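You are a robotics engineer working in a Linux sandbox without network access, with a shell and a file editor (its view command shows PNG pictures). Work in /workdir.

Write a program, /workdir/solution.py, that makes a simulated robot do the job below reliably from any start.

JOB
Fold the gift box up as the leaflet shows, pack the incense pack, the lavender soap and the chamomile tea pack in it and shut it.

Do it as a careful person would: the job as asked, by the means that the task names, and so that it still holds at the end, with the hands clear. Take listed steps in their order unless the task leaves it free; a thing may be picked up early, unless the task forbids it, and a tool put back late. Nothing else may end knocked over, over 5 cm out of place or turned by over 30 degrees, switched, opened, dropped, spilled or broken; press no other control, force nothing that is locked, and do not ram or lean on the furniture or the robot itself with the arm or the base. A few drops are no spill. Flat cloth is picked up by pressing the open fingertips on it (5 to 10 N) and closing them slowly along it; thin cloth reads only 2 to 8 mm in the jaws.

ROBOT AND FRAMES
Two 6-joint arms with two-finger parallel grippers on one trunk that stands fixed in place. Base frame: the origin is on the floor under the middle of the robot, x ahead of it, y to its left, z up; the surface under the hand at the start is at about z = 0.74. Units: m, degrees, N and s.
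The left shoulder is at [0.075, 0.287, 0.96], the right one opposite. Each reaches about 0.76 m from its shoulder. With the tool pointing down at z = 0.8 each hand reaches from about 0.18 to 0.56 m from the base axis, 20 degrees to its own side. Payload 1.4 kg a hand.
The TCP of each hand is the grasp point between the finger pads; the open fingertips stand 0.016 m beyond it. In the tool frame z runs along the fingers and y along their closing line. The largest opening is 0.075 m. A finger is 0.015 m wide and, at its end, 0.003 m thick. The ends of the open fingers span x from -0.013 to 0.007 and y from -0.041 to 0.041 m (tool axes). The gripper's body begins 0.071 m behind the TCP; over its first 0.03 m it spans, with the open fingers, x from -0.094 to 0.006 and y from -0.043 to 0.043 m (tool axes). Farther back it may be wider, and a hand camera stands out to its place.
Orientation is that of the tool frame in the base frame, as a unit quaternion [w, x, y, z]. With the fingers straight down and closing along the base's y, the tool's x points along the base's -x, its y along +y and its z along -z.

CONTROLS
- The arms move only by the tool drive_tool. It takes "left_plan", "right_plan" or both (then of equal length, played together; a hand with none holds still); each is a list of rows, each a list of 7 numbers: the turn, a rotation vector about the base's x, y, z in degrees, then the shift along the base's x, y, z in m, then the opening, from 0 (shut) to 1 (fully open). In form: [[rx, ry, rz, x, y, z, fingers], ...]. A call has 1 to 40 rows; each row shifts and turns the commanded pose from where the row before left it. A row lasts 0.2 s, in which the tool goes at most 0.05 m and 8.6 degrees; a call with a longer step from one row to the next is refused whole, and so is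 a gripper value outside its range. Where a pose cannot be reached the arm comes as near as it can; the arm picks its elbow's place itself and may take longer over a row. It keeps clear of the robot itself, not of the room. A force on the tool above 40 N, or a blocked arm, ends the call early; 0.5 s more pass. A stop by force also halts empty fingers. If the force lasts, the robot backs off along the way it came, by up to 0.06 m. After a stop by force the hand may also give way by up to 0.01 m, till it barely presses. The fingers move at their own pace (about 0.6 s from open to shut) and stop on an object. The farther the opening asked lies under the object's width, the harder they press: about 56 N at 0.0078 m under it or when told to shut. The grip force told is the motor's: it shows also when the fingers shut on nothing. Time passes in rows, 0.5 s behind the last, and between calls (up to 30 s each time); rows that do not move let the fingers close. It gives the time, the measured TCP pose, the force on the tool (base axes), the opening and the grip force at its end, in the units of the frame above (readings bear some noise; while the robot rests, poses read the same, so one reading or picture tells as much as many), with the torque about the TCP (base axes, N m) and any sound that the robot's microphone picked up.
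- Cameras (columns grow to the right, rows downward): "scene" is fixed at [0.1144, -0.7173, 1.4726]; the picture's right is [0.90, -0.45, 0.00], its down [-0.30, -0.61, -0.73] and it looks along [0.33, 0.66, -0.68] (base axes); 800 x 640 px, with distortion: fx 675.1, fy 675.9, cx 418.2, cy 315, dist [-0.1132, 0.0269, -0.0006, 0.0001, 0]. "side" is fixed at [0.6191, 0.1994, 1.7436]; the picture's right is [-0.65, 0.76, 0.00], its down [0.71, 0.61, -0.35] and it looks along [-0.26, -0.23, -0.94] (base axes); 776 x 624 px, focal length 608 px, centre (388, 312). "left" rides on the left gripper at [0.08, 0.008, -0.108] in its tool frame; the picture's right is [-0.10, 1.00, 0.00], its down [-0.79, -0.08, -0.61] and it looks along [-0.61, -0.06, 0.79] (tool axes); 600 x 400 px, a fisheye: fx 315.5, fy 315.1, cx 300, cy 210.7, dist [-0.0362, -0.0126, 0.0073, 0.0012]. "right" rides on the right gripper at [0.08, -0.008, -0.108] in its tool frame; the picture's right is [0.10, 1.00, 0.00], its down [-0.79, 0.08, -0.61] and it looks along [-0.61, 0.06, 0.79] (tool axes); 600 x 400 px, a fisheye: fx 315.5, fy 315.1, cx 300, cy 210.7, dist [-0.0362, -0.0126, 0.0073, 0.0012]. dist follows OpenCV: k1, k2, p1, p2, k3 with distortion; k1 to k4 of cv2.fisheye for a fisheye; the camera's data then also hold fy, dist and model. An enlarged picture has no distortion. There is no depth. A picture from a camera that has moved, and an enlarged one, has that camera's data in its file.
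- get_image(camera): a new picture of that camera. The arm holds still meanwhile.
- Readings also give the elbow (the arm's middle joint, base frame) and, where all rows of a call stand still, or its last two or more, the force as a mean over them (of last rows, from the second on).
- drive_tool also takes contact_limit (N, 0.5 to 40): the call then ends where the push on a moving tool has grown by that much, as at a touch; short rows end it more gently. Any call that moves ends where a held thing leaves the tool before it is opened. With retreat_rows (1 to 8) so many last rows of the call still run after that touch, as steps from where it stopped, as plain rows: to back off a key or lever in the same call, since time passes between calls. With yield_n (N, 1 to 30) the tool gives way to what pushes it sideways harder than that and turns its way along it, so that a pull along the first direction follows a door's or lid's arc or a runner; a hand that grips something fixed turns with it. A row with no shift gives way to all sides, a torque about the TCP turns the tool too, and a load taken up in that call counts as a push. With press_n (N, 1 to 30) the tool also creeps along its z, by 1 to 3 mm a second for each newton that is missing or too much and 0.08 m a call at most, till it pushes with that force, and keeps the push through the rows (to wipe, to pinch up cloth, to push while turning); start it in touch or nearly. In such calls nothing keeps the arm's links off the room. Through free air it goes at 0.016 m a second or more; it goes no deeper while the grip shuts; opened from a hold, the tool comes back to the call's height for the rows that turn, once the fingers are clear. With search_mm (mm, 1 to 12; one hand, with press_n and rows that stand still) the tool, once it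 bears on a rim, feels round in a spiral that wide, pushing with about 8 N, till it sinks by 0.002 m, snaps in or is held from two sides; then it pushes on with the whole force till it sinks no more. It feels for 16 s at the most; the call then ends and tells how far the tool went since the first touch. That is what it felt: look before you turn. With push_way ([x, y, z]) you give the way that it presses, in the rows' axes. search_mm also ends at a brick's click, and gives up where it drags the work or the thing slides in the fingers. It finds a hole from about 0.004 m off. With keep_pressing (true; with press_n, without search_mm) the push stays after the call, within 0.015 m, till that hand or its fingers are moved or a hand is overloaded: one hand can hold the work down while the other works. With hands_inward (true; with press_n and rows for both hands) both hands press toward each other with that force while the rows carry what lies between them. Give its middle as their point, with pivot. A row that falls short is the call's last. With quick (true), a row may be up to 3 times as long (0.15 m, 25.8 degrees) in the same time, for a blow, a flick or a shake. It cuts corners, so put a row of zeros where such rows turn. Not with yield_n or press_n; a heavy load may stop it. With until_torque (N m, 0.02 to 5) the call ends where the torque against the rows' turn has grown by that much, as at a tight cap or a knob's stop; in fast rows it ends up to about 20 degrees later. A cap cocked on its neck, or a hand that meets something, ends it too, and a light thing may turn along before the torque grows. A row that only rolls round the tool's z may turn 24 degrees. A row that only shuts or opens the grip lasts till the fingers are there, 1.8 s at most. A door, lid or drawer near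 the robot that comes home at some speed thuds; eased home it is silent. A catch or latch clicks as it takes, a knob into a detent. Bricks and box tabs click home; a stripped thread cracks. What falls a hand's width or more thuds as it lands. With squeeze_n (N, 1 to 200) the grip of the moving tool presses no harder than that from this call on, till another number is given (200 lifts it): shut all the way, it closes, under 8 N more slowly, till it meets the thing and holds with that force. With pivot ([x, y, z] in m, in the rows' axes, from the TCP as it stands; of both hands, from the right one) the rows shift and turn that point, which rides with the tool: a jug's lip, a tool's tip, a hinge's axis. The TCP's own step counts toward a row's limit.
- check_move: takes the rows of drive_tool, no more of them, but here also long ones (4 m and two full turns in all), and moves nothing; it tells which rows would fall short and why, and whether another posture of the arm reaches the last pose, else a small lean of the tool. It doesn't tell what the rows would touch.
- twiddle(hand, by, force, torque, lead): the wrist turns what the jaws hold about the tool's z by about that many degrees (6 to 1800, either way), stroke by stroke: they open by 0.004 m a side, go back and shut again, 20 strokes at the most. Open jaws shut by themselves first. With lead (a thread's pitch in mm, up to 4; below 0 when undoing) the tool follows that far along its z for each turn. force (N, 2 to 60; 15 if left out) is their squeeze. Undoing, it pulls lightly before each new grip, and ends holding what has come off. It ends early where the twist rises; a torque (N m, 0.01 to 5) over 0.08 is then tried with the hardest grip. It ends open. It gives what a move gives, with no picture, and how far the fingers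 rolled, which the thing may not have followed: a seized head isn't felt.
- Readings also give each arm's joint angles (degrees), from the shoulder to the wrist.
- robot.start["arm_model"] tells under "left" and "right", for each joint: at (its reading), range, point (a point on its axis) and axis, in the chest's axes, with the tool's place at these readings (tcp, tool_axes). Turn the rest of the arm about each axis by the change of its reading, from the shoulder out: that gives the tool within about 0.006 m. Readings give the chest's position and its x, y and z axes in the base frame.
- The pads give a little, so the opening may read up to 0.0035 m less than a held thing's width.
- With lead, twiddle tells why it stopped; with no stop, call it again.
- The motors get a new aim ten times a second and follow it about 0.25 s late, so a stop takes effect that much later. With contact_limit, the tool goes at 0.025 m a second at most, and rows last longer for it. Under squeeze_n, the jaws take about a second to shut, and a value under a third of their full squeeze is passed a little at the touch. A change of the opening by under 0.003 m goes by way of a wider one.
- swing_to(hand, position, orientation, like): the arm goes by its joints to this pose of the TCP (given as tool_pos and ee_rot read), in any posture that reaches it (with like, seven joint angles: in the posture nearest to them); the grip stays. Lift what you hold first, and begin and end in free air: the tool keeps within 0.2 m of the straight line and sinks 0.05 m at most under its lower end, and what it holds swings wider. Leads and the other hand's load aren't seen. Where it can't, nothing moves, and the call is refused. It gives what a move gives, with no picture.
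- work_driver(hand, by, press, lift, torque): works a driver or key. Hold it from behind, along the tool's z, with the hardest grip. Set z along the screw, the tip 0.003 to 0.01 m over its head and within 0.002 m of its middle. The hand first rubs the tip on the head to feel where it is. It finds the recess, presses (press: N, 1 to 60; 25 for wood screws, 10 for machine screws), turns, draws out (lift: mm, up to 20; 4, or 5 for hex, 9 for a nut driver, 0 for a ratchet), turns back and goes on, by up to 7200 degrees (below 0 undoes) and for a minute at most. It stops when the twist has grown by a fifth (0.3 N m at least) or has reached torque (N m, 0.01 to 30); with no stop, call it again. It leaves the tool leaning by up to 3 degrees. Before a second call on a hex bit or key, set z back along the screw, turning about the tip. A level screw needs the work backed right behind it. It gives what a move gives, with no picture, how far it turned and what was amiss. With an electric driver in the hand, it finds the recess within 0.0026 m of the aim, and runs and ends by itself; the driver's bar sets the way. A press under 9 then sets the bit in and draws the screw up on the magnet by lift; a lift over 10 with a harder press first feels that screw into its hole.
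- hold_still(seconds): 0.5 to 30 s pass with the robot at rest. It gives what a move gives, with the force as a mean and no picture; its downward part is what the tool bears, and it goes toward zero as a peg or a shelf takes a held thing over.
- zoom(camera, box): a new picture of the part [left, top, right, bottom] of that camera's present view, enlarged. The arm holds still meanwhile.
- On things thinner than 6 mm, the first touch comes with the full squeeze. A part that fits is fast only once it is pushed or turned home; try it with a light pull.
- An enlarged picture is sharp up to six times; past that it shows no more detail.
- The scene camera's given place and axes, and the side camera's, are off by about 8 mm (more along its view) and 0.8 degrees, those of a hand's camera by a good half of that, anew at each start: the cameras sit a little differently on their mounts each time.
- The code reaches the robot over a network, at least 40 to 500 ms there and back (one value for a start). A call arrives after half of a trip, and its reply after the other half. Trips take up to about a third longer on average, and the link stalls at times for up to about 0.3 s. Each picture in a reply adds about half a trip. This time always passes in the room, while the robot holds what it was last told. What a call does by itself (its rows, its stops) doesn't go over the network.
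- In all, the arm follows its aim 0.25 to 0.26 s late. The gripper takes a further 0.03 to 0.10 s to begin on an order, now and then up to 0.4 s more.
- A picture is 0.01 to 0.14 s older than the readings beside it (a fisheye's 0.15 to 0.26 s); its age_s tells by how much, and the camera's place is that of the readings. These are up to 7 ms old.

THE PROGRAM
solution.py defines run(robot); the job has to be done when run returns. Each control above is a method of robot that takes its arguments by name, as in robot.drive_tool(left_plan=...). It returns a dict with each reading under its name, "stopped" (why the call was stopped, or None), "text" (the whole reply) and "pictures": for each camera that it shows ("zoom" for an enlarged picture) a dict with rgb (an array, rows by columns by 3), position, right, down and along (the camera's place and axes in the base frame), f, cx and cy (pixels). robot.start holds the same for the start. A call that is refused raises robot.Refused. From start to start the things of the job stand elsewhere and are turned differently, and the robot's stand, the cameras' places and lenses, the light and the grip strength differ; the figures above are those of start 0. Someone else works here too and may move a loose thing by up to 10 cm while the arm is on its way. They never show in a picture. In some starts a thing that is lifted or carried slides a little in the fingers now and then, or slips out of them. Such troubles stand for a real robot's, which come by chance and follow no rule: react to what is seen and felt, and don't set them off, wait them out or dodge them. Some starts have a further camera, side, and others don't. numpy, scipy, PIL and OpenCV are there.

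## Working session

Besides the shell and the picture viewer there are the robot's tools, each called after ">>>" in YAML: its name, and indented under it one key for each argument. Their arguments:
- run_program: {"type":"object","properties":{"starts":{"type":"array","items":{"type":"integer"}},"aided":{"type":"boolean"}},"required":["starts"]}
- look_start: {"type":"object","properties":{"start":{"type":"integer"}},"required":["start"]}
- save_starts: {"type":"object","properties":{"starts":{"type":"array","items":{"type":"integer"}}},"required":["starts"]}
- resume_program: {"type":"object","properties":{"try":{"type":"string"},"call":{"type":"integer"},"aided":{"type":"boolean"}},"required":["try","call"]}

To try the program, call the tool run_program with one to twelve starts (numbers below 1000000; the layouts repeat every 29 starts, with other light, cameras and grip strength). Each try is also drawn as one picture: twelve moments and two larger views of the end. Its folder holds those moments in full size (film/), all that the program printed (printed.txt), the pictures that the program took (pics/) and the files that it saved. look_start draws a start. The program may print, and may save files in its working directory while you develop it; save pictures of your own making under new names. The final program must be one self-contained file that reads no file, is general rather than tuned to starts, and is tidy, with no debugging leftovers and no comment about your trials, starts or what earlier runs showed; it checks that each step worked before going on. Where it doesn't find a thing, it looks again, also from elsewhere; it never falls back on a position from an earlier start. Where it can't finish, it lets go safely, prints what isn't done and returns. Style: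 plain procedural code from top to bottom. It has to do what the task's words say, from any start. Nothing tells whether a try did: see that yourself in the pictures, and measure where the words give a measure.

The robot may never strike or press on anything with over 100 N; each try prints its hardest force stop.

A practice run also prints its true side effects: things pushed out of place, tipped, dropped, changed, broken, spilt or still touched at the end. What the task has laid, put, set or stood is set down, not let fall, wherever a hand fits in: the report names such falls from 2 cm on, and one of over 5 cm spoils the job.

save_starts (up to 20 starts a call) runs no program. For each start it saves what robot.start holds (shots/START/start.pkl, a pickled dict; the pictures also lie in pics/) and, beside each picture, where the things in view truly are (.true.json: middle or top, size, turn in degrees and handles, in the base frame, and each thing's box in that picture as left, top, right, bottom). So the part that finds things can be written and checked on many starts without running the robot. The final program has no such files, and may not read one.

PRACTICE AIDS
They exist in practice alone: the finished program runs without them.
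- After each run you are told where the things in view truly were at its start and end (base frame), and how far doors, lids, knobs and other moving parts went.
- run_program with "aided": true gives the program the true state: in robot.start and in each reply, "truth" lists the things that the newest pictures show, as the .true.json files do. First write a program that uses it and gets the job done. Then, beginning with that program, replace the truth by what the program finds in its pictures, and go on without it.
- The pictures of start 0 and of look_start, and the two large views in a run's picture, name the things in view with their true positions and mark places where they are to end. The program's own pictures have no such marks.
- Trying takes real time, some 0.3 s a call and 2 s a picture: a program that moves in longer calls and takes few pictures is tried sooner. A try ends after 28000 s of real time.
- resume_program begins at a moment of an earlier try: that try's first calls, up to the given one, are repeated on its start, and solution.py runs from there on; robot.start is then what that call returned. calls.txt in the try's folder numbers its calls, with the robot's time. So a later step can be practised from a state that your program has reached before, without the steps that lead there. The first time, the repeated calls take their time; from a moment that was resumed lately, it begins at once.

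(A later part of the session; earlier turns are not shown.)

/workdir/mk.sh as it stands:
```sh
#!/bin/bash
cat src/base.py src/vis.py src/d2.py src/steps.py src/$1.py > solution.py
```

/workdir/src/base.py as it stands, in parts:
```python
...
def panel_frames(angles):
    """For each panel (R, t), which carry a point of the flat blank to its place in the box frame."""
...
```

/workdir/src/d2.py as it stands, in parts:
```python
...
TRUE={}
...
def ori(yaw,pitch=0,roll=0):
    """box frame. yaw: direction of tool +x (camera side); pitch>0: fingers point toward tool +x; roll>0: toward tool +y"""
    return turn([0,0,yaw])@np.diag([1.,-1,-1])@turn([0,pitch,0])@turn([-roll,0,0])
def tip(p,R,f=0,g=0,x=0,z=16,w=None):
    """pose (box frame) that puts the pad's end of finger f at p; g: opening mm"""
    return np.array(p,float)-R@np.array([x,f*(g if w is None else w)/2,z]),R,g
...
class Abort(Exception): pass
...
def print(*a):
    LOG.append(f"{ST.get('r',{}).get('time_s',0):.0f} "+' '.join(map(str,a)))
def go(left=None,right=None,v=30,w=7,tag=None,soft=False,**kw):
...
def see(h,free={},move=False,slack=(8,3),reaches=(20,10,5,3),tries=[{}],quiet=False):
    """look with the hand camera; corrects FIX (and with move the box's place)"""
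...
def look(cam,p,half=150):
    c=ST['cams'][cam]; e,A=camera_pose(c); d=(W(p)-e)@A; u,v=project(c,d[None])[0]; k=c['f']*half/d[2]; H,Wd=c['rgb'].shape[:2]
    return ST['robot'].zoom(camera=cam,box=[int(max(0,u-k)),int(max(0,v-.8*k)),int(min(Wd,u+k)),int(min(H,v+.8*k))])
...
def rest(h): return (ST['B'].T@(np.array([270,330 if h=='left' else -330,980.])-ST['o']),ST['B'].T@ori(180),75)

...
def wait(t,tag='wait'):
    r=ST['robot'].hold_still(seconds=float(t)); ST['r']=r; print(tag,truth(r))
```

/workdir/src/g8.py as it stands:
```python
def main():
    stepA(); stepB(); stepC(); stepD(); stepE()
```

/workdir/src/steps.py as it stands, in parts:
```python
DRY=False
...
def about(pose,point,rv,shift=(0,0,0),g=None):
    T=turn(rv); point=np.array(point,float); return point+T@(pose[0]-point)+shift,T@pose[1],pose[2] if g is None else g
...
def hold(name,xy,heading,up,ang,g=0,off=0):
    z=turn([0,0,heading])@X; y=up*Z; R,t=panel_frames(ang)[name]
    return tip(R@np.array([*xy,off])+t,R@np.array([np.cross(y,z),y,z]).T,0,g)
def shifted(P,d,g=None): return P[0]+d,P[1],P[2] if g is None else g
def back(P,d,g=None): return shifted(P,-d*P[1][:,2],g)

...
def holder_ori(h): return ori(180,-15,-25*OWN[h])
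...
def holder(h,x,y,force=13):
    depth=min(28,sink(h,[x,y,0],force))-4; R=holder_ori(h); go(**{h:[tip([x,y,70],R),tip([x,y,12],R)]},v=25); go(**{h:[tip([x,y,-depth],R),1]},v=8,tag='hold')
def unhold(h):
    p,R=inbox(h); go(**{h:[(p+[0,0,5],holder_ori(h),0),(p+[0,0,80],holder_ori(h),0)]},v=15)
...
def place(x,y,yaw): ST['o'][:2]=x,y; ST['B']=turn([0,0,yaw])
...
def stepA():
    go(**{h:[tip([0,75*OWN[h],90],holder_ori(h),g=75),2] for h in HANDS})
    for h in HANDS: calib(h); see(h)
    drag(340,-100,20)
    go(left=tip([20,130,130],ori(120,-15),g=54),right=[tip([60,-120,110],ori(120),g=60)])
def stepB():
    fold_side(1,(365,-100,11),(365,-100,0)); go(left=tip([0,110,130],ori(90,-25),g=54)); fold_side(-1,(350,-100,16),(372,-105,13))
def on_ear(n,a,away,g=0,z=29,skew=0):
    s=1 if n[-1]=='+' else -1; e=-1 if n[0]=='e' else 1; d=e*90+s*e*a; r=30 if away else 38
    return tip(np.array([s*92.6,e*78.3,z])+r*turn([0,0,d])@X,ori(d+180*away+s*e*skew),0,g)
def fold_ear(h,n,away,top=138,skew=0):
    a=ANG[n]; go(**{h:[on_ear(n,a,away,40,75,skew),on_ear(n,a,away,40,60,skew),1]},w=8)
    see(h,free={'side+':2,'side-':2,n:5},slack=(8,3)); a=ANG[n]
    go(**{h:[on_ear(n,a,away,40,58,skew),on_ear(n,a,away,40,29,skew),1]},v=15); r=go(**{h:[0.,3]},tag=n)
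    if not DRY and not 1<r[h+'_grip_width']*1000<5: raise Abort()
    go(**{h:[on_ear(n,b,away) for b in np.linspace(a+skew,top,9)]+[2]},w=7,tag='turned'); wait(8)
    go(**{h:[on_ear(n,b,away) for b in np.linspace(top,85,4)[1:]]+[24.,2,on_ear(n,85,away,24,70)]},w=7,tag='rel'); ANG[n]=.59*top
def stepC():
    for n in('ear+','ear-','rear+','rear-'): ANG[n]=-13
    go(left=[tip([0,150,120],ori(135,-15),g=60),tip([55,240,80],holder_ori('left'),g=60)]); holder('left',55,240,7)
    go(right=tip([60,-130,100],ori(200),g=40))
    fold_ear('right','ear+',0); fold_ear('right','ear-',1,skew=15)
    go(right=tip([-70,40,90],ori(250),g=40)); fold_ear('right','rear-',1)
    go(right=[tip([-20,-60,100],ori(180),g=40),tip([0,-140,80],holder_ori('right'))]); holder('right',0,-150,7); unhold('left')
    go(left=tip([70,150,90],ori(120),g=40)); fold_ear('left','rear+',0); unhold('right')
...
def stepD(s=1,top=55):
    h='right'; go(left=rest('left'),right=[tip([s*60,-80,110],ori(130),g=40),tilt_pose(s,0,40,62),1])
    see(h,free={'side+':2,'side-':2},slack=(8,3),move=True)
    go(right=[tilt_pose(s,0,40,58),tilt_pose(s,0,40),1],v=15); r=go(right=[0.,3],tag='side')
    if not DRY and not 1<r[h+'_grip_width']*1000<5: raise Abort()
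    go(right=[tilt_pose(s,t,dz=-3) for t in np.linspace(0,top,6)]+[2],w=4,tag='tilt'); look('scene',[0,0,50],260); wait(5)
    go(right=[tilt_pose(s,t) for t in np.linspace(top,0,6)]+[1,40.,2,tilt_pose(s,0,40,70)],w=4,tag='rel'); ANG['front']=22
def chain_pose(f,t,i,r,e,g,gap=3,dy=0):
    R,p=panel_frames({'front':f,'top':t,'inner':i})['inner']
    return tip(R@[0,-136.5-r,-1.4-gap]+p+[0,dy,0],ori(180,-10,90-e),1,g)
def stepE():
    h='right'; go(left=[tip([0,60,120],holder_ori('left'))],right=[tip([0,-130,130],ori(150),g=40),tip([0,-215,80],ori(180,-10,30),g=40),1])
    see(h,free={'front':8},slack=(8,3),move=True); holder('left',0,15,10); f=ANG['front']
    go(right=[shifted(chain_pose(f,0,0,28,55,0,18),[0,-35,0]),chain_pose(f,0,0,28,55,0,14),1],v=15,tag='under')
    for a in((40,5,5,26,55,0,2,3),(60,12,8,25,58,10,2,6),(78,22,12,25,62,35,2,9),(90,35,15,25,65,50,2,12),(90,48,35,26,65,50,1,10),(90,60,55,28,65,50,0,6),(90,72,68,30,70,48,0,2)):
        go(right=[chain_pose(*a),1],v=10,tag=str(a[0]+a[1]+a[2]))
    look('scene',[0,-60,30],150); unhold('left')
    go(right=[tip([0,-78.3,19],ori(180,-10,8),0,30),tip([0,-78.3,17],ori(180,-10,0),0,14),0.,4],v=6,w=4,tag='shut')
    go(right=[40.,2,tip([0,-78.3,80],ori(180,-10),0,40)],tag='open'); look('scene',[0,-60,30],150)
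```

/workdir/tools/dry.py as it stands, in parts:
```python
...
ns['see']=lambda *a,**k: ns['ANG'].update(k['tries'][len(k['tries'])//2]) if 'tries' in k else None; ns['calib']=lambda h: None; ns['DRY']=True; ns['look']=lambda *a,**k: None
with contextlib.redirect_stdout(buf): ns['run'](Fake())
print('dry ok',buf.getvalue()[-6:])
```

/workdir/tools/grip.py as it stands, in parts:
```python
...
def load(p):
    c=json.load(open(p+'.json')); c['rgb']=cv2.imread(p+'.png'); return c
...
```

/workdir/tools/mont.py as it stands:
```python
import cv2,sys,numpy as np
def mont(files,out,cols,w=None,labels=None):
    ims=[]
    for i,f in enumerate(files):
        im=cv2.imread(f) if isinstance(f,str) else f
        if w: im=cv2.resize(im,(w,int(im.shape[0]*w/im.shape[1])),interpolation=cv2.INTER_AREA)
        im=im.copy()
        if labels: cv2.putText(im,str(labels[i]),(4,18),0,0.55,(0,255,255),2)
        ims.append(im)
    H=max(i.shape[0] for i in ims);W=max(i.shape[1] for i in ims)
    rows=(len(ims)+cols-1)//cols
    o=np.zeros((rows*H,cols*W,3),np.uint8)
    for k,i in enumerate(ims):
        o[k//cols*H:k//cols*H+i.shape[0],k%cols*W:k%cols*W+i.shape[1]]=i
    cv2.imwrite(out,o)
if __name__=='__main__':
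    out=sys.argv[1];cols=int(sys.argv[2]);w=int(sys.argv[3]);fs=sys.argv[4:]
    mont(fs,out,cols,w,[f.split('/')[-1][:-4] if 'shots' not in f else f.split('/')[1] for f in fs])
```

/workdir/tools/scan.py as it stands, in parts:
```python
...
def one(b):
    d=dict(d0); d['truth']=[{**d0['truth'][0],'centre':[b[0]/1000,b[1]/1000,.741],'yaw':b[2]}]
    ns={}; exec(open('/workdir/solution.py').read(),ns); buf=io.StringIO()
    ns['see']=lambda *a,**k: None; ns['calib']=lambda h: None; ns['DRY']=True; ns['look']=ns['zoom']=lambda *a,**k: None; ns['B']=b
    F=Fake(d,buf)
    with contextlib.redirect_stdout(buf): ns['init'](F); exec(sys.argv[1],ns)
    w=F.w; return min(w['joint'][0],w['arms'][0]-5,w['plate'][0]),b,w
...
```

```bash
cd /workdir; python3 - <<'E'
s=open('src/steps.py').read()
s=s.replace("r=30 if away else 38\n    return tip(np.array([s*92.6,e*78.3,z])","r=31 if away else 43\n    return tip(np.array([s*92.6,e*78.3,z+(0 if away else 2)])").replace("def fold_ear(h,n,away,top=138","def fold_ear(h,n,away,top=149")
a=s.index('def stepE')
s=s[:a]+'''def cheat(): ANG.update(TRUE)
def on_wall(z,g,roll=0,dy=0): return tip([0,-78.3+dy,z],ori(180,-10,roll),0,g)
def stepE():
    h='right'; cheat(); go(left=[tip([0,60,120],holder_ori('left'))],right=[tip([0,-130,130],ori(150),g=40),tip([-70,-150,120],ori(180,-25,15),g=60),1])
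    holder('left',0,25,9); see(h,free={'front':3},slack=(10,3),move=True); f=ANG['front']
    go(right=[tip([0,-225,70],ori(180,-10,35)),shifted(chain_pose(f,0,0,28,55,0,18),[0,-35,0]),chain_pose(f,0,0,28,55,0,14),1],v=20,tag='under')
    for a in((40,5,5,26,55,0,2,3),(60,12,8,26,58,10,2,6),(78,15,10,28,62,35,2,9),(90,30,12,30,65,50,2,12),(90,50,25,32,65,54,0,10),(90,65,45,35,68,54,-2,6),(90,75,62,38,72,48,-4,2)):
        go(right=[chain_pose(*a),1],v=10,tag=str(a[0]+a[1]+a[2]))
    look('scene',[0,-60,30],150)
    go(right=[on_wall(2,34,10,4),on_wall(-12,30,3,2),1],v=6,w=4,tag='low'); unhold('left'); go(left=tip([0,200,150],holder_ori('left')))
    go(right=[on_wall(2,30),on_wall(3,14),0.,4],v=6,w=4,tag='shut'); look('scene',[0,-60,30],150)
    go(right=[9.,2,14.,2,30.,2],tag='open')
    if not DRY and TRUE['inner']<80: raise Abort()
def lid_pose(b,l,y,gap=3,e=55):
    R,p=panel_frames({'back':b,'lid':l})['lid']
    return tip(R@[0,y,-1.4-gap]+p,ori(180,-10,e-90))
def stepF(top=50):
    P=lambda t: about(tip([0,-78.3,18],ori(180,-25)),[0,81.5,0],[-t,0,0],[0,0,-2])
    go(left=rest('left'),right=[(*P(0)[:2],30),0.,3],tag='wall')
    go(right=[P(t) for t in np.linspace(0,top,5)]+[1],w=4,tag='tilt'); wait(6); go(right=[P(t) for t in np.linspace(top,0,5)]+[1],w=4,tag='down'); ANG['back']=24; cheat()
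    go(left=[tip([-60,230,200],ori(180,-25,-20),g=60),2]); see('left',free={'back':3},slack=(10,3)); b=ANG['back']
    go(left=[shifted(lid_pose(b,0,300,25),[0,55,70]),shifted(lid_pose(b,0,300,25),[0,50,0]),lid_pose(b,0,300,20),1],tag='under')
    go(left=[lid_pose(*a,300) for a in((35,5),(45,15),(53,32),(60,46),(66,58))]+[1],v=15,tag='up'); wait(6); look('scene',[0,60,80],260)
    go(left=[lid_pose(*a,300) for a in((53,42),(40,28))]+[shifted(lid_pose(40,28,300),[0,50,50])],v=20,tag='rel'); ANG.update(back=38,lid=33); cheat()
def fold_wing(s,top=140):
    h='left'; n='wing'+'+-'[s<0]; P=lambda a,g=0: hold(n,(s*113,244),-90-s*(8 if s>0 else 15),-s,{**ANG,n:a},g); cheat()
    go(left=[back(P(0,44),75),back(P(0,44),45),1],w=8); see(h,free={'back':2,'lid':2},slack=(10,3))
    go(left=[back(P(0,44),40),P(0,44),1],v=15); r=go(left=[0.,3],tag=n)
    if not DRY and not 1<r[h+'_grip_width']*1000<5: raise Abort()
    go(left=[P(a) for a in np.linspace(0,top,9)]+[2],w=7,tag='turned'); wait(8); look('scene',[0,120,100],200)
    go(left=[P(a) for a in np.linspace(top,83,4)[1:]]+[24.,2,back(P(83,24),75)],w=7,tag='rel'); ANG[n]=82
def fold_flap(top=148):
    h='left'; P=lambda b,l,a,g=0: hold('flap',(0,302),-65,-1,{'back':b,'lid':l,'flap':a},g); cheat(); b,l=ANG['back'],ANG['lid']
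    go(left=[back(P(b,l,0,44),60),back(P(b,l,0,44),45),1],w=8); see(h,free={'back':2,'lid':2},slack=(10,3)); b,l=ANG['back'],ANG['lid']
    go(left=[back(P(b,l,0,44),40),P(b,l,0,44),1],v=15); r=go(left=[0.,3],tag='flap')
    if not DRY and not 1<r[h+'_grip_width']*1000<5: raise Abort()
    go(right=[30.,2,on_wall(75,30),tip([0,-200,120],ori(180),g=30)])
    go(left=[P(b*f,l*f,top*.6*(1-f)) for f in(.75,.5,.25)],v=15,w=5); place(372,-75,-2)
    go(left=[P(b/4,l/4,top*.45),P(2,0,top*.6),P(0,0,top*.8),shifted(P(0,0,top),[0,0,-4]),2],v=15,w=5,tag='turned'); wait(9); look('scene',[0,200,40],200)
    go(left=[P(5,5,top*.85),P(12,10,88),24.,2,back(P(12,10,88,24),60)],v=15,w=5,tag='rel'); ANG.update(back=13,lid=12,flap=88); cheat()
def stepG():
    fold_wing(1); fold_wing(-1); fold_flap()
def stepI():
    go(left=[tip([-60,230,200],ori(180,-25,-20),g=60)],right=[tip([-60,-90,130],ori(180,-25),g=40),2]); see('right',slack=(12,4),move=True); see('left',free={'back':2,'lid':2},slack=(10,3))
    go(right=[on_wall(75,40),on_wall(20,40),0.,3],tag='wall'); b,l=ANG['back'],ANG['lid']
    go(left=[shifted(lid_pose(b,l,258,25),[0,55,110]),shifted(lid_pose(b,l,258,25),[0,50,0]),lid_pose(b,l,258,20),1],tag='under')
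    go(left=[lid_pose(a,a,258) for a in(25,35,45,55,62)]+[1],v=15,tag='up')
    go(right=[30.,2,on_wall(58,30),tip([0,-200,80],ori(180,0,20),g=30)])
    for a in(70,76,80,84,87,90): go(left=[lid_pose(a,a,255,0),1],v=8,tag=str(a)); a in(76,84) and look('scene',[0,0,40],170)
    go(left=[lid_pose(90,90,255,-10),1],v=8,tag='press'); look('scene',[0,0,40],170); wait(10)
    go(left=[lid_pose(90,90,255,15),1],v=3,tag='lift'); go(left=[lid_pose(90,90,255,70),1],tag='off'); wait(10); look('scene',[0,0,40],170)
'''
open('src/steps.py','w').write(s)
open('src/g8.py','w').write('''def main():
    stepA(); stepB(); stepC(); stepD(); stepE(); stepF(); stepG(); stepI()
''')
E
sed -i "s/^ns\['see'\]=.*/ns['see']=lambda *a,**k: None; ns['cheat']=lambda: None; ns['print']=print; ns['calib']=lambda h: None; ns['DRY']=True; ns['look']=lambda *a,**k: None/; s/ns\['run'\](Fake())/ns['init'](Fake()); ns['main']()/" tools/dry.py; sed -i "s/ns\['DRY'\]=True;/ns['DRY']=True; ns['cheat']=lambda: None;/" tools/scan.py; ./mk.sh g8; python3 tools/dry.py 5
```

```text
call 22 after r 20  table 1 ('hand1', 'left', 12)
call 42 after r 20  table 3 ('hand1', 'left', 12)
call 108 after down      plate 11 ('hand3', 'plate', 'left', 8)
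call 112 after rel       joints (3, 'left', 4, [16.0, 47.0, 45.0, 85.0, 70.0, 28.0])
call 117 after wait box  joints (3, 'left', 14, [33.0, 43.0, 45.0, 85.0, 82.0, -36.0])
dry ok 6 t0 
```

```bash
cd /workdir; sed -i 's/\[0,50,50\])\],v=20/[0,60,15])],v=20/; s/back(P(83,24),75)/back(P(83,24),60)/; s/back(P(0,44),75)/back(P(0,44),62)/' src/steps.py; ./mk.sh g8; python3 tools/dry.py 5
```

```text
call 22 after r 20  table 1 ('hand1', 'left', 12)
call 42 after r 20  table 3 ('hand1', 'left', 12)
call 108 after down      plate 11 ('hand3', 'plate', 'left', 8)
dry ok 6 t0 
```

>>> run_program:
  starts: [5]
  aided: true

```text
start 5: the program ran to its end; ended at 404 s after 158 calls; force stops 0; side effects: gift box front is still touched; gift box inner is still touched; picture: runs/050_start5/film.png
truly, at the start (base frame, m): gift box middle [0.361, -0.039, 0.741], turned 6.0 degrees; incense pack middle [0.547, -0.284, 0.75], turned -116.0 degrees; gift box inside top [0.361, -0.037, 0.743], turned 6.0 degrees; lavender soap middle [0.608, 0.24, 0.75], turned -173.0 degrees; chamomile tea pack middle [0.499, 0.307, 0.75], turned -33.0 degrees; gift box wall top middle [0.374, -0.172, 0.741], turned to -0.0 degrees (shut 90.0, open 0.0); gift box front wall middle [0.371, -0.144, 0.741], turned to -0.0 degrees (shut 90.0, open 0.0); gift box inner wall middle [0.377, -0.198, 0.741], turned to 0.0 degrees (shut 90.0, open 0.0); gift box left front ear middle [0.257, -0.157, 0.741], turned to -0.0 degrees (shut 90.0, open 0.0); gift box right front ear middle [0.487, -0.135, 0.741], turned to -0.0 degrees (shut 90.0, open 0.0); gift box left side middle [0.246, -0.051, 0.741], turned to 0.0 degrees (shut 90.0, open 0.0); gift box right side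 middle [0.476, -0.028, 0.741], turned to 0.0 degrees (shut 90.0, open 0.0); gift box back wall middle [0.35, 0.066, 0.741], turned to -0.0 degrees (shut 90.0, open 0.0); gift box left back ear middle [0.236, 0.054, 0.741], turned to 0.0 degrees (shut 90.0, open 0.0); gift box right back ear middle [0.465, 0.077, 0.741], turned to 0.0 degrees (shut 90.0, open 0.0); gift box lid flap middle [0.331, 0.262, 0.741], turned to 0.0 degrees (shut 90.0, open 0.0)
truly, at the end (base frame, m): gift box middle [0.379, -0.118, 0.744], turned 7.0 degrees; incense pack middle [0.547, -0.284, 0.75], turned -116.0 degrees; gift box inside top [0.379, -0.116, 0.745], turned 7.0 degrees; lavender soap middle [0.608, 0.24, 0.75], turned -173.0 degrees; chamomile tea pack middle [0.499, 0.307, 0.75], turned -33.0 degrees; gift box front wall middle [0.389, -0.199, 0.769], turned to 90.0 degrees (shut 90.0, open 0.0); gift box inner wall middle [0.388, -0.192, 0.77], turned to 102.4 degrees (shut 90.0, open 0.0); gift box wall top middle [0.388, -0.195, 0.793], turned to 78.1 degrees (shut 90.0, open 0.0); gift box left front ear middle [0.326, -0.203, 0.768], turned to 89.6 degrees (shut 90.0, open 0.0); gift box right front ear middle [0.45, -0.188, 0.769], turned to 89.6 degrees (shut 90.0, open 0.0); gift box right lid wing middle [0.462, 0.058, 0.841], turned to 0.6 degrees (shut 90.0, open 0.0); gift box left side middle [0.288, -0.129, 0.766], turned to 89.6 degrees (shut 90.0, open 0.0); gift box right side middle [0.47, -0.106, 0.769], turned to 89.5 degrees (shut 90.0, open 0.0); gift box lid middle [0.358, 0.044, 0.837], turned to 10.7 degrees (shut 90.0, open 0.0); gift box lid flap middle [0.35, 0.1, 0.914], turned to 1.4 degrees (shut 90.0, open 0.0); gift box left back ear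 middle [0.305, -0.047, 0.766], turned to 88.6 degrees (shut 90.0, open 0.0)
truly, parts that move: gift box wall top turns from 90 (shut) to 0 (open) degrees: -0 at the start, -0.2 to 97.7 on the way, 78.1 at the end; gift box front wall turns from 90 (shut) to 0 (open) degrees: -0 at the start, -3.5 to 90.6 on the way, 90 at the end; gift box inner wall turns from 90 (shut) to 0 (open) degrees: 0 at the start, 0 to 109.6 on the way, 102.4 at the end; gift box left front ear turns from 90 (shut) to 0 (open) degrees: -0 at the start, -28.2 to 148.5 on the way, 89.6 at the end; gift box right front ear turns from 90 (shut) to 0 (open) degrees: -0 at the start, -27.8 to 147.3 on the way, 89.6 at the end; gift box left side turns from 90 (shut) to 0 (open) degrees: 0 at the start, 0 to 148.3 on the way, 89.6 at the end; gift box right side turns from 90 (shut) to 0 (open) degrees: 0 at the start, 0 to 147.7 on the way, 89.5 at the end; gift box back wall turns from 90 (shut) to 0 (open) degrees: -0 at the start, -2.8 to 44.1 on the way, 17.2 at the end
404 ABORT
```

```bash
cd /workdir; tools/L hold | grep -v " wait "
```

```text
162 hold    l e[-2 -1 7] a2 F[-2 1 9] T[8 2 1] w0.0 g38 tip[ 53 238  3] | box [372, -109, 742] y11 t0 
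169  see r 83/90 rms0.35 d[4. 6. 0.] t[0. 1. 1.] side+83.5(88) side-83.6(88) ear+-14.7(-13)
174 ear+    r e[0 1 1] a1 F[0 1 1] T[-10  1  0] w2.2 g57 tip[ 104 -120  32] | box [373, -110, 742] y11 t0 ear+-14.2 back-0.9
180 turned  r e[ 1 1 -0] a1 F[-1 -1 1] T[18 -6 16] w2.2 g57 tip[ 71 -40 31] | box [369, -110, 743] y10 t1 side+90.4 ear+147.3 back1.1
193 rel     r e[-3 1 -4] a1 F[-2 0 -1] T[-0 -2 -2] w24.2 g0 tip[ 47 -81 68] | box [368, -111, 742] y10 t0 side+88.1 ear+87.5 back-0.2
197  see r 66/77 rms0.36 d[ 4. -4.  1.] t[-2.  0.  1.] side+83.5(88) side-83.6(88) ear--13.4(-13)
201 ear-    r e[ 2 1 -1] a1 F[-2 1 2] T[-4 -2 -4] w1.9 g57 tip[ -98 -107  28] | box [363, -112, 742] y9 t0 side-89.2 ear-2.2
208 turned  r e[0 5 4] a2 F[1 4 5] T[-29 15 -10] w1.9 g58 tip[-77 -46 33] | box [364, -112, 744] y9 t2 side-91.3 ear-148.4 front1.7 lid1.2 flap1.1
221 rel     r e[-0 2 -4] a1 F[-0 0 -2] T[ 2 -7 2] w24.1 g0 tip[-62 -78 66] | box [364, -112, 742] y9 t0 side-88.5 ear-87.3 lid0.4
227  see r 38/50 rms0.41 d[-12.  -3.  -1.] t[-0.  1.  1.] side+83.5(88) side-84.0(88) rear--11.2(-14)
231 rear-   r e[ 0 2 -2] a0 F[-1 -1 -0] T[ 2 1 -2] w2.0 g57 tip[-98 110 27] | box [364, -112, 742] y9 t0 side-91.2 rear--11.3
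237 turned  r e[ 1 -0 -5] a0 F[ 1 1 -2] T[-0 -5 -1] w2.3 g57 tip[-76 51 24] | box [367, -113, 743] y9 t1 rear-149.1 back-2.8
250 rel     r e[ 0 -2 -4] a1 F[ 0 -0 -2] T[ 1 -5 0] w23.9 g0 tip[-61 79 66] | box [370, -113, 742] y10 t0 side-88.8 rear-87.9 back-0.3
257 hold    r e[1 0 9] a1 F[-3 -0 9] T[-8 -3 3] w0.0 g44 tip[  1 -149  5] | box [370, -113, 742] y10 t0 front-0.0
264  see l 77/82 rms0.38 d[-2. 18. -0.] t[-0.  1.  1.] side+83.6(88) side-84.0(89) rear+-12.3(-13)
268 rear+   l e[-2 2 -3] a1 F[-0 -1 0] T[ 0 2 -2] w2.1 g57 tip[ 99 122 28] | box [370, -113, 742] y10 t0 rear+-11.3
275 turned  l e[-6 -1 -2] a1 F[-1 1 -0] T[ 7 8 -3] w2.1 g57 tip[65 40 29] | box [371, -112, 743] y10 t1 side+89.8 rear+148.8 front-3.5 top0.9 inner1.8 back0.9
288 rel     l e[-4 2 -6] a1 F[ 3 -4 -0] T[-3 -1 -1] w23.9 g0 tip[46 84 66] | box [371, -111, 742] y10 t0 side+88.4 rear+87.5 front-1.1 inner0.4 back0.1
294 see failed 14
299 side    r e[-1 -0 -1] a1 F[-0 -0 -0] T[0 0 5] w2.1 g57 tip[ 92 -42 23] | box [373, -108, 742] y8 t0 
303 tilt    r e[-7 3 5] a2 F[-3 1 4] T[-17 19 -8] w2.0 g57 tip[ 85 -75 49] | box [379, -143, 808] y8 t55 side+90.8 front54.9 back-1.7
315 rel     r e[-1 -1 -5] a1 F[ 3 -1 -2] T[-2 -4 1] w39.9 g0 tip[ 91 -43 65] | box [374, -109, 742] y8 t0 side+88.4 ear+86.7 front28.8 back-0.0
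323 hold    l e[ 1 -12 21] a4 F[-1 5 7] T[ 6 -1 0] w0.0 g37 tip[ 1 12 4] | box [379, -117, 741] y8 t0 front27.9
323  see r 93/106 rms0.36 d[13.  5. -1.] t[-0. -2.  2.] front27.4(28)
327 under   r e[-1 -0 -4] a1 F[ 1 -1 -0] T[3 4 3] w0.0 g44 tip[ -1 -163  21] | box [379, -117, 741] y8 t0 
329 50      r e[ 0 -3 -6] a0 F[ 1 -2 -2] T[ 8 -2 3] w0.0 g44 tip[  0 -143  49] | box [379, -117, 741] y8 t0 front44.3 top3.0 inner2.5
331 80      r e[ 2 -8 -7] a2 F[-3 -0 -2] T[-11 -2  5] w10.1 g0 tip[  2 -122  64] | box [379, -117, 741] y8 t0 front61.7 top5.0 inner4.2
333 103     r e[ 3 -9 -6] a1 F[ 1 -2 -0] T[2 2 4] w35.3 g0 tip[  4 -104  69] | box [379, -117, 741] y8 t0 ear-89.2 ear+89.2 front85.6
334 132     r e[ 3 -18 -4] a3 F[ 1 -6 2] T[9 3 5] w50.1 g0 tip[ 5 -90 65] | box [379, -117, 741] y8 t0 ear-91.0 ear+90.9 front90.6 top27.0 inner11.9
337 165     r e[ 5 -9 1] a2 F[ 1 -2 2] T[4 4 1] w53.8 g0 tip[ 7 -69 53] | box [379, -117, 741] y8 t0 top64.0 inner10.1
338 200     r e[ 6 -1 5] a1 F[-1 -1 4] T[6 7 0] w53.9 g0 tip[ 8 -62 35] | box [379, -117, 741] y8 t0 side+89.2 top89.3
340 227     r e[6 6 8] a3 F[-0 1 4] T[14 1 -1] w47.7 g1 tip[ 8 -65 23] | box [379, -117, 741] y8 t0 side-90.0 side+90.0 ear-89.7 ear+89.7 top97.7 inner20.9
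343 low     r e[ 9 7 16] a2 F[-0 1 13] T[-16 17  6] w33.1 g1 tip[ 9 -69  4] | box [379, -117, 741] y8 t0 front88.4 top96.2 inner53.0
351 shut    r e[8 1 3] a1 F[ 1 -1 4] T[-7 6 6] w8.4 g37 tip[ 9 -78  6] | box [380, -115, 743] y7 t1 front90.0 top70.6 inner109.6 lid-0.6
354 open    r e[ 8 -1 3] a1 F[-0 1 2] T[-4 -6 2] w29.9 g0 tip[ 8 -79  6] | box [380, -115, 742] y7 t0 top77.1 inner101.8
357 wall    l e[-6 -1 -2] a1 F[-0 1 -1] T[-9 -4 -2] w74.9 g0 tip[-13 458 222] r e[-2 -1 -5] a1 F[ 1 -0 0] T[1 7 1] w8.4 g57 tip[ -2 -79 11] | box [379, -117, 743] y7 t1 t
362 tilt    r e[7 3 4] a4 F[2 2 3] T[ 39 -29 -2] w8.5 g57 tip[ 7 -4 135] | box [374, -73, 805] y6 t47 top79.1 back44.0 lid3.3
373 down    r e[-2 -1 -2] a1 F[0 0 0] T[-2 5 -4] w8.4 g57 tip[ -2 -79 13] | box [378, -116, 744] y7 t1 top78.1 back17.2
376  see l 95/101 rms0.35 d[-15. -11.   1.] t[0. 1. 1.] back13.2(17)
380 under   l e[-2 0 -1] a1 F[ 0 1 -0] T[-4 6 -2] w0.0 g43 tip[ -2 299 29] | box [378, -116, 744] y7 t1 lid-0.6
386 up      l e[-4 1 1] a1 F[-2 3 1] T[ 1 1 -2] w0.0 g44 tip[ -4 10 191] | box [380, -118, 744] y7 t1 lid25.5
397 rel     l e[-2 -4 -2] a1 F[ 3 -1 0] T[ 4 -4 6] w0.0 g44 tip[ -2 242 202] | box [379, -118, 744] y7 t1 lid10.7
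400 see failed 0
404 wing+   l e[-2 0 -3] a1 F[ 1 -0 1] T[-0 -1 0] w0.0 g43 tip[111 229 67] | box [379, -118, 744] y7 t1 
404 ABORT
```

```bash
cd /workdir
sed -i "s/^def cheat(): ANG.update(TRUE)/def cheat(): ANG.update(ST['now'])/; s/ANG.update(back=38,lid=33); cheat()/ANG.update(back=53,lid=11); cheat()/; s/go(left=\[lid_pose(\*a,300) for a in((35,5),(45,15),(53,32),(60,46),(66,58))\]/go(left=[lid_pose(*a,300) for a in((35,3),(55,6),(75,12),(88,22),(90,35))]/; s/lid_pose(\*a,300) for a in((53,42),(40,28))\]+\[shifted(lid_pose(40,28,300),\[0,60,15\])\]/lid_pose(*a,300) for a in((75,25),(55,15))]+[shifted(lid_pose(55,15,300),[0,60,15])]/" src/steps.py; ./mk.sh g8; python3 tools/dry.py 5; python3 - <<'E'
import json,glob
for s in range(20):
    T={t['name']:t for f in glob.glob(f'/workdir/shots/{s}/pics/000_*.true.json') for t in json.load(open(f))['things']}
    o=f"{s:2d}"
    for n in('gift box','incense pack','lavender soap','chamomile tea pack'):
        t=T.get(n); o+=f"  {n[:3]} "+(f"{t['centre'][0]*1000:4.0f},{t['centre'][1]*1000:5.0f},{t['yaw']:5.0f}" if t else '   -   ')
    print(o,len(glob.glob(f'/workdir/shots/{s}/pics/000_side.png')))
E
```

```text
call 22 after r 20  table 1 ('hand1', 'left', 12)
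call 42 after r 20  table 3 ('hand1', 'left', 12)
call 108 after down      plate 11 ('hand3', 'plate', 'left', 8)
dry ok 6 t0 

 0  gif  364,  -56,   33  inc  469, -406,   24  lav  507,  303,  108  cha  577,  122,  -52 1
 1  gif  319, -168,   20  inc  575, -393,  175  lav  322,  242,  -42  cha  468,  146,   41 1
 2  gif  264,  -24,   17  inc  617, -342,   22  lav  484,  299,   -2  cha  359,  354, -130 1
 3  gif  325,  -16,  -16  inc  434, -300,  123  lav  629,  373,   83  cha  529,  240,  -53 1
 4  gif  412, -119,  -22  inc  607, -142,   90  lav  522,  397,   76  cha  395,  322,   87 1
 5  gif  361,  -39,    6  inc  547, -284, -116  lav  608,  240, -173  cha  499,  307,  -33 1
 6  gif  309,  -69,   22  inc  638, -322,  168  lav  229,  347,  -73  cha  466,  374,  -74 1
 7  gif  430, -194,   16  inc  512, -454,  154  lav  605,  142,  -29  cha  438,  267,  171 1
 8  gif  466,  -63,    0  inc  674, -307, -110  lav  602,  245,  -53  cha  407,  349,   97 1
 9  gif  417, -185,   21  inc  468, -439,    4  lav  438,  322,  -64  cha  597,  279,  -81 1
10  gif  324, -172,  -29  inc  411, -492, -139  lav  524,  140,  -47  cha  401,  219,  104 1
11  gif  332,  -84,   17  inc  399, -343,  145  lav  586,   15,   48  cha  542,  390,   51 1
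12  gif  454, -124,   23  inc  463, -372, -160  lav  352,  222, -178  cha  461,  258,  -82 1
13  gif  481,  -50,  163  inc  616, -328,   11  lav  322,  289,  126  cha  553,  314, -132 1
14  gif  376,  -25,   38  inc  407, -290, -155  lav  623,  206,  -23  cha  477,  365,  -57 1
15  gif  399, -129,   33  inc  585, -463,  164  lav  626,   24,    8  cha  473,  271,  -13 1
16  gif  312, -115,   15  inc  343, -404,   60  lav  504,  176,    2  cha  381,  228,  117 1
17  gif  437,  -92,   13  inc  551, -360,   59  lav  644,  256,  103  cha  477,  294,  168 1
18  gif  306,  -67,  -17  inc  473, -315,   50  lav  669,  239,  -59  cha  517,  336,  136 1
19  gif  299, -202,   -7  inc  407, -483,  -87  lav  550,  -18,  -85  cha  399,  216,  176 1
```

>>> run_program:
  starts: [5,17]
  aided: true

```text
start 5: the program ran to its end; ended at 433 s after 166 calls; force stops 0; side effects: gift box front is still touched; gift box inner is still touched; picture: runs/051_start5/film.png
truly, at the start (base frame, m): gift box middle [0.361, -0.039, 0.741], turned 6.0 degrees; incense pack middle [0.547, -0.284, 0.75], turned -116.0 degrees; gift box inside top [0.361, -0.037, 0.743], turned 6.0 degrees; lavender soap middle [0.608, 0.24, 0.75], turned -173.0 degrees; chamomile tea pack middle [0.499, 0.307, 0.75], turned -33.0 degrees; gift box wall top middle [0.374, -0.172, 0.741], turned to -0.0 degrees (shut 90.0, open 0.0); gift box front wall middle [0.371, -0.144, 0.741], turned to -0.0 degrees (shut 90.0, open 0.0); gift box inner wall middle [0.377, -0.198, 0.741], turned to 0.0 degrees (shut 90.0, open 0.0); gift box left front ear middle [0.257, -0.157, 0.741], turned to -0.0 degrees (shut 90.0, open 0.0); gift box right front ear middle [0.487, -0.135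, 0.741], turned to -0.0 degrees (shut 90.0, open 0.0); gift box left side middle [0.246, -0.051, 0.741], turned to 0.0 degrees (shut 90.0, open 0.0); gift box right side middle [0.476, -0.028, 0.741], turned to 0.0 degrees (shut 90.0, open 0.0); gift box back wall middle [0.35, 0.066, 0.741], turned to -0.0 degrees (shut 90.0, open 0.0); gift box left back ear middle [0.236, 0.054, 0.741], turned to 0.0 degrees (shut 90.0, open 0.0); gift box right back ear middle [0.465, 0.077, 0.741], turned to 0.0 degrees (shut 90.0, open 0.0); gift box lid flap middle [0.331, 0.262, 0.741], turned to 0.0 degrees (shut 90.0, open 0.0)
truly, at the end (base frame, m): gift box middle [0.37, -0.12, 0.743], turned 10.0 degrees; incense pack middle [0.547, -0.284, 0.75], turned -116.0 degrees; gift box inside top [0.369, -0.118, 0.745], turned 10.0 degrees; lavender soap middle [0.608, 0.24, 0.75], turned -173.0 degrees; chamomile tea pack middle [0.499, 0.307, 0.75], turned -33.0 degrees; gift box inner wall middle [0.383, -0.193, 0.771], turned to 111.5 degrees (shut 90.0, open 0.0); gift box front wall middle [0.384, -0.2, 0.769], turned to 90.1 degrees (shut 90.0, open 0.0); gift box wall top middle [0.383, -0.196, 0.794], turned to 68.6 degrees (shut 90.0, open 0.0); gift box left front ear middle [0.322, -0.207, 0.768], turned to 89.6 degrees (shut 90.0, open 0.0); gift box left lid wing middle [0.238, 0.02, 0.841], turned to 0.6 degrees (shut 90.0, open 0.0); gift box right front ear middle [0.445, -0.186, 0.769], turned to 89.6 degrees (shut 90.0, open 0.0); gift box left side middle [0.279, -0.135, 0.767], turned to 89.7 degrees (shut 90.0, open 0.0); gift box right side middle [0.46, -0.103, 0.768], turned to 89.6 degrees (shut 90.0, open 0.0); gift box lid flap middle [0.332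, 0.088, 0.919], turned to 0.8 degrees (shut 90.0, open 0.0); gift box lid middle [0.342, 0.036, 0.839], turned to 14.3 degrees (shut 90.0, open 0.0); gift box left back ear middle [0.292, -0.053, 0.766], turned to 88.4 degrees (shut 90.0, open 0.0)
truly, parts that move: gift box wall top turns from 90 (shut) to 0 (open) degrees: -0 at the start, -0.1 to 98.1 on the way, 68.6 at the end; gift box front wall turns from 90 (shut) to 0 (open) degrees: -0 at the start, -4.6 to 90.6 on the way, 90.1 at the end; gift box inner wall turns from 90 (shut) to 0 (open) degrees: 0 at the start, -0.1 to 111.5 on the way, 111.5 at the end; gift box left front ear turns from 90 (shut) to 0 (open) degrees: -0 at the start, -30.8 to 148.9 on the way, 89.6 at the end; gift box right front ear turns from 90 (shut) to 0 (open) degrees: -0 at the start, -27.8 to 147 on the way, 89.6 at the end; gift box left side turns from 90 (shut) to 0 (open) degrees: 0 at the start, 0 to 148.9 on the way, 89.7 at the end; gift box right side turns from 90 (shut) to 0 (open) degrees: 0 at the start, 0 to 148 on the way, 89.6 at the end; gift box back wall turns from 90 (shut) to 0 (open) degrees: -0 at the start, -3.5 to 46.1 on the way, 18 at the end
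433 ABORT

start 17: the program ran to its end; ended at 13 s after 8 calls; force stops 0; side effects: gift box is still touched; gift box back is still touched; picture: runs/051_start17/film.png
truly, at the start (base frame, m): gift box middle [0.437, -0.092, 0.741], turned 13.0 degrees; incense pack middle [0.551, -0.36, 0.75], turned 59.0 degrees; gift box inside top [0.437, -0.091, 0.743], turned 13.0 degrees; lavender soap middle [0.644, 0.256, 0.75], turned 103.0 degrees; chamomile tea pack middle [0.477, 0.294, 0.75], turned 168.0 degrees; gift box left side middle [0.325, -0.119, 0.741], turned to 0.0 degrees (shut 90.0, open 0.0); gift box left front ear middle [0.35, -0.223, 0.741], turned to -0.0 degrees (shut 90.0, open 0.0); gift box left back ear middle [0.301, -0.016, 0.741], turned to 0.0 degrees (shut 90.0, open 0.0); gift box front wall middle [0.462, -0.195, 0.741], turned to -0.0 degrees (shut 90.0, open 0.0); gift box back wall middle [0.413, 0.011, 0.741], turned to -0.0 degrees (shut 90.0, open 0.0); gift box wall top middle [0.468, -0.222, 0.741], turned to -0.0 degrees (shut 90.0, open 0.0); gift box inner wall middle [0.474, -0.248, 0.741], turned to 0.0 degrees (shut 90.0, open 0.0); gift box left lid wing middle [0.287, 0.087, 0.741], turned to 0.0 degrees (shut 90.0, open 0.0); gift box lid flap middle [0.368, 0.202, 0.741], turned to 0.0 degrees (shut 90.0, open 0.0); gift box lid middle [0.39, 0.108, 0.741], turned to 0.0 degrees (shut 90.0, open 0.0); gift box right side middle [0.55, -0.066, 0.741], turned to 0.0 degrees (shut 90.0, open 0.0)
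truly, at the end (base frame, m): gift box middle [0.372, -0.101, 0.741], turned 15.0 degrees; incense pack middle [0.551, -0.36, 0.75], turned 59.0 degrees; gift box inside top [0.372, -0.099, 0.743], turned 15.0 degrees; lavender soap middle [0.644, 0.256, 0.75], turned 103.0 degrees; chamomile tea pack middle [0.477, 0.294, 0.75], turned 168.0 degrees; gift box back wall middle [0.345, 0.002, 0.741], turned to -0.0 degrees (shut 90.0, open 0.0); gift box front wall middle [0.398, -0.203, 0.742], turned to 0.0 degrees (shut 90.0, open 0.0); gift box lid middle [0.32, 0.099, 0.741], turned to 0.0 degrees (shut 90.0, open 0.0); gift box wall top middle [0.405, -0.229, 0.742], turned to 0.0 degrees (shut 90.0, open 0.0); gift box left back ear middle [0.234, -0.028, 0.742], turned to 0.1 degrees (shut 90.0, open 0.0); gift box left side middle [0.26, -0.13, 0.742], turned to 0.1 degrees (shut 90.0, open 0.0); gift box left front ear middle [0.287, -0.233, 0.742], turned to 0.0 degrees (shut 90.0, open 0.0); gift box inner wall middle [0.412, -0.256, 0.742], turned to 0.0 degrees (shut 90.0, open 0.0); gift box left lid wing middle [0.217, 0.076, 0.742], turned to 0.1 degrees (shut 90.0, open 0.0); gift box right back ear middle [0.457, 0.03, 0.742], turned to 0.2 degrees (shut 90.0, open 0.0); gift box right lid wing middle [0.422, 0.129, 0.742], turned to 0.2 degrees (shut 90.0, open 0.0)
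truly, parts that move: gift box left side turns from 90 (shut) to 0 (open) degrees: 0 at the start, 0 to 0.1 on the way, 0.1 at the end; gift box left front ear turns from 90 (shut) to 0 (open) degrees: -0 at the start, -0 to -0 on the way, 0 at the end; gift box left back ear turns from 90 (shut) to 0 (open) degrees: 0 at the start, 0 to 0.1 on the way, 0.1 at the end; gift box front wall turns from 90 (shut) to 0 (open) degrees: -0 at the start, -0 to -0 on the way, 0 at the end; gift box back wall turns from 90 (shut) to 0 (open) degrees: -0 at the start, -0 to -0 on the way, -0 at the end; gift box wall top turns from 90 (shut) to 0 (open) degrees: -0 at the start, -0 to -0 on the way, 0 at the end; gift box inner wall turns from 90 (shut) to 0 (open) degrees: 0 at the start, 0 to 0 on the way, 0 at the end; gift box left lid wing turns from 90 (shut) to 0 (open) degrees: 0 at the start, 0 to 0.1 on the way, 0.1 at the end
13 ABORT
```

```bash
cd /workdir; for d in $(ls -d runs/* | tail -2); do echo $d; sed -n '/ low /,$p' $d/log.txt | cut -c1-175 | grep -v " wait "; tail -4 $d/log.txt | cut -c1-175; done
```

```text
runs/051_start17
5  see r 184/188 rms0.29 d[-0.  1.  3.] t[-2. -3.  0.]
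9 STOPPED None ["left (row 15: the arm would meet the robot's body; short by 0.009 m and 0.0 degrees)"]
13         l e[0 0 0] a0 F[ 4 -1 6] T[12 -7 -2] w0.0 g42 tip[-100 103  10] r e[32 -0 10] a6 F[3 0 3] T[ -5 -13  3] w0.2 g45 tip[-92 -45  5] | box [372, -101, 741] y15 t0 
13 ABORT
runs/051_start5
342 low     r e[11 4 12] a2 F[-6 -0 8] T[ 3 -2 11] w30.4 g5 tip[ 11 -71 -0] | box [379, -120, 741] y11 t0 front89.2 top96.8 inner56.0
342   lost 3 7 stopped in row 4 (right hand): the held thing left the tool; the comma
350 shut    r e[ 4 -0 -0] a1 F[1 0 0] T[0 5 0] w8.5 g49 tip[ 4 -78  3] | box [373, -117, 742] y10 t0 rear-87.8 front89.9 top71.6 inner108.6
354 open    r e[ 2 -0 0] a0 F[ 0 0 -0] T[3 1 2] w30.3 g0 tip[ 3 -79  3] | box [372, -118, 742] y10 t0 top69.6
356 wall    l e[-1 -1 1] a1 F[-0 -1 0] T[-1 3 4] w75.0 g0 tip[ 8 462 225] r e[-0 -0 -2] a0 F[ 2 -1 1] T[16 12 1] w8.5 g57 tip[ -0 -79 14] | box [372, -119, 743] y10 t1 inner11
361 tilt    r e[8 4 5] a4 F[-1 -1 2] T[ 29 -19  3] w8.5 g58 tip[ 8 -3 137] | box [365, -81, 805] y9 t48 back46.0 lid2.1
372 down    r e[-1 0 1] a0 F[-0 1 0] T[ 2 9 -4] w8.4 g57 tip[ -1 -78 17] | box [370, -117, 744] y11 t1 top68.8 back18.0
375  see l 100/103 rms0.37 d[-4. -8.  0.] t[0. 0. 0.] back16.5(18)
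379 under   l e[1 1 1] a0 F[ 0 2 -0] T[-3 4 0] w0.1 g44 tip[ 1 298 44] | box [370, -119, 744] y11 t1 lid-0.8 wing+1.0
386 up      l e[-3 4 2] a1 F[-0 4 -1] T[ -1  1 -13] w0.1 g44 tip[ -3 -9 193] | box [371, -120, 744] y10 t1 lid31.7 flap2.0
397 rel     l e[ 1 -3 2] a0 F[ 1 -0 1] T[ 1 -1 4] w0.1 g43 tip[ 1 228 216] | box [370, -120, 744] y10 t1 rear+88.4 lid14.3
400  see l 46/55 rms0.42 d[-1. -2. -1.] t[ 2. -1.  1.] back52.7(18) lid14.4(14)
404 wing+   l e[-1 -1 4] a1 F[ 2 -1 1] T[-0 4 1] w1.8 g57 tip[112 154 149] | box [370, -120, 744] y10 t1 lid16.3 wing+-0.2
410 turned  l e[0 0 2] a1 F[ 1 -1 0] T[-5 6 13] w1.8 g57 tip[ 68 140 153] | box [370, -120, 743] y9 t1 lid18.1 wing+137.2 flap0.9
424 rel     l e[-1 0 -1] a1 F[-6 6 -2] T[-9 -8 2] w23.7 g0 tip[ 90 147 212] | box [370, -120, 743] y10 t1 lid14.3 wing+81.4
428  see l 31/46 rms0.38 d[-5. -4.  0.] t[-0.  1.  1.] back52.4(18) lid14.1(14)
433 wing-   l e[-2 -1 4] a0 F[-0 -0 1] T[-0 -2 0] w0.3 g44 tip[-115 156 148] | box [370, -120, 743] y10 t1 inner111.5
433 ABORT
424 rel     l e[-1 0 -1] a1 F[-6 6 -2] T[-9 -8 2] w23.7 g0 tip[ 90 147 212] | box [370, -120, 743] y10 t1 lid14.3 wing+81.4
428  see l 31/46 rms0.38 d[-5. -4.  0.] t[-0.  1.  1.] back52.4(18) lid14.1(14)
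433 wing-   l e[-2 -1 4] a0 F[-0 -0 1] T[-0 -2 0] w0.3 g44 tip[-115 156 148] | box [370, -120, 743] y10 t1 inner111.5
433 ABORT
```

```bash
cd /workdir; d=runs/051_start5; tail -12 $d/calls.txt | tr '\n' ';'; cat tools/refit.py; python3 tools/mont.py v/a.jpg 2 700 $(ls $d/pics/*.png | tail -3) $d/film/11*
```

```text
155 399.7 s drive_tool;156 400.0 s get_image;157 402.2 s drive_tool;158 404.1 s drive_tool;159 410.3 s drive_tool;160 419.1 s hold_still;161 419.5 s zoom;162 423.9 s drive_tool;163 428.2 s drive_tool;164 428.5 s get_image;165 430.6 s drive_tool;166 432.6 s drive_tool;import sys,pickle,glob
exec(open('/workdir/src/base.py').read()+open('/workdir/src/vis.py').read())
sys.path.insert(0,'/workdir/tools'); from mont import mont
np.set_printoptions(suppress=True,precision=1,linewidth=200)
def draw(cam,f,k=2):
    im=cv2.resize(cam['rgb'][...,::-1],None,fx=k,fy=k,interpolation=cv2.INTER_CUBIC)
    if f:
        uv,out,off,w,cr,idx,r=f['debug']
        for a,o,d,ww,rr in zip(uv,out,off,w,r):
            q=a+o*(d+rr); cv2.circle(im,tuple(((q+.5)*k).astype(int)),2,(0,255,0) if ww>.5 and abs(rr)<1.2 else (0,0,255) if ww>.5 else (255,120,0),-1)
    return im
if __name__=='__main__':
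    d=sorted(glob.glob(f'/workdir/runs/{sys.argv[1]}*'))[-1]; L=pickle.load(open(d+'/log.pkl','rb')); ims=[]
    for i in eval(sys.argv[2]):
        e=L[i]; cam=e['cam']; c,A=e['mount']; p,R=e['p'],e['R']; cam['hidden']=own_hand(cam,e['mount'],e['read'][e['h']+'_grip_width']*1000)
        f=fit_view(cam,p+R@c,R@A,e.get('ang0',e['ang']),e.get('free',{}),(*e.get('slack',(8,3)),p),e.get('reaches',(20,10,5,3))); ims.append(draw(cam,f))
        if f: R1=f['A']@A.T; print(i,f['good'],f['seen'],round(f['rms'],2),f['eye']-R1@c-p,turn_of(R1@R.T),f['spread'],{n:(round(f['angles'][n],1),e['true'].get(n,0)) for n in e.get('free',{})})
    mont(ims,'/workdir/v/a.jpg',min(len(ims),2) if len(ims)<5 else 3,760 if len(ims)<5 else 600,list(eval(sys.argv[2])))
```

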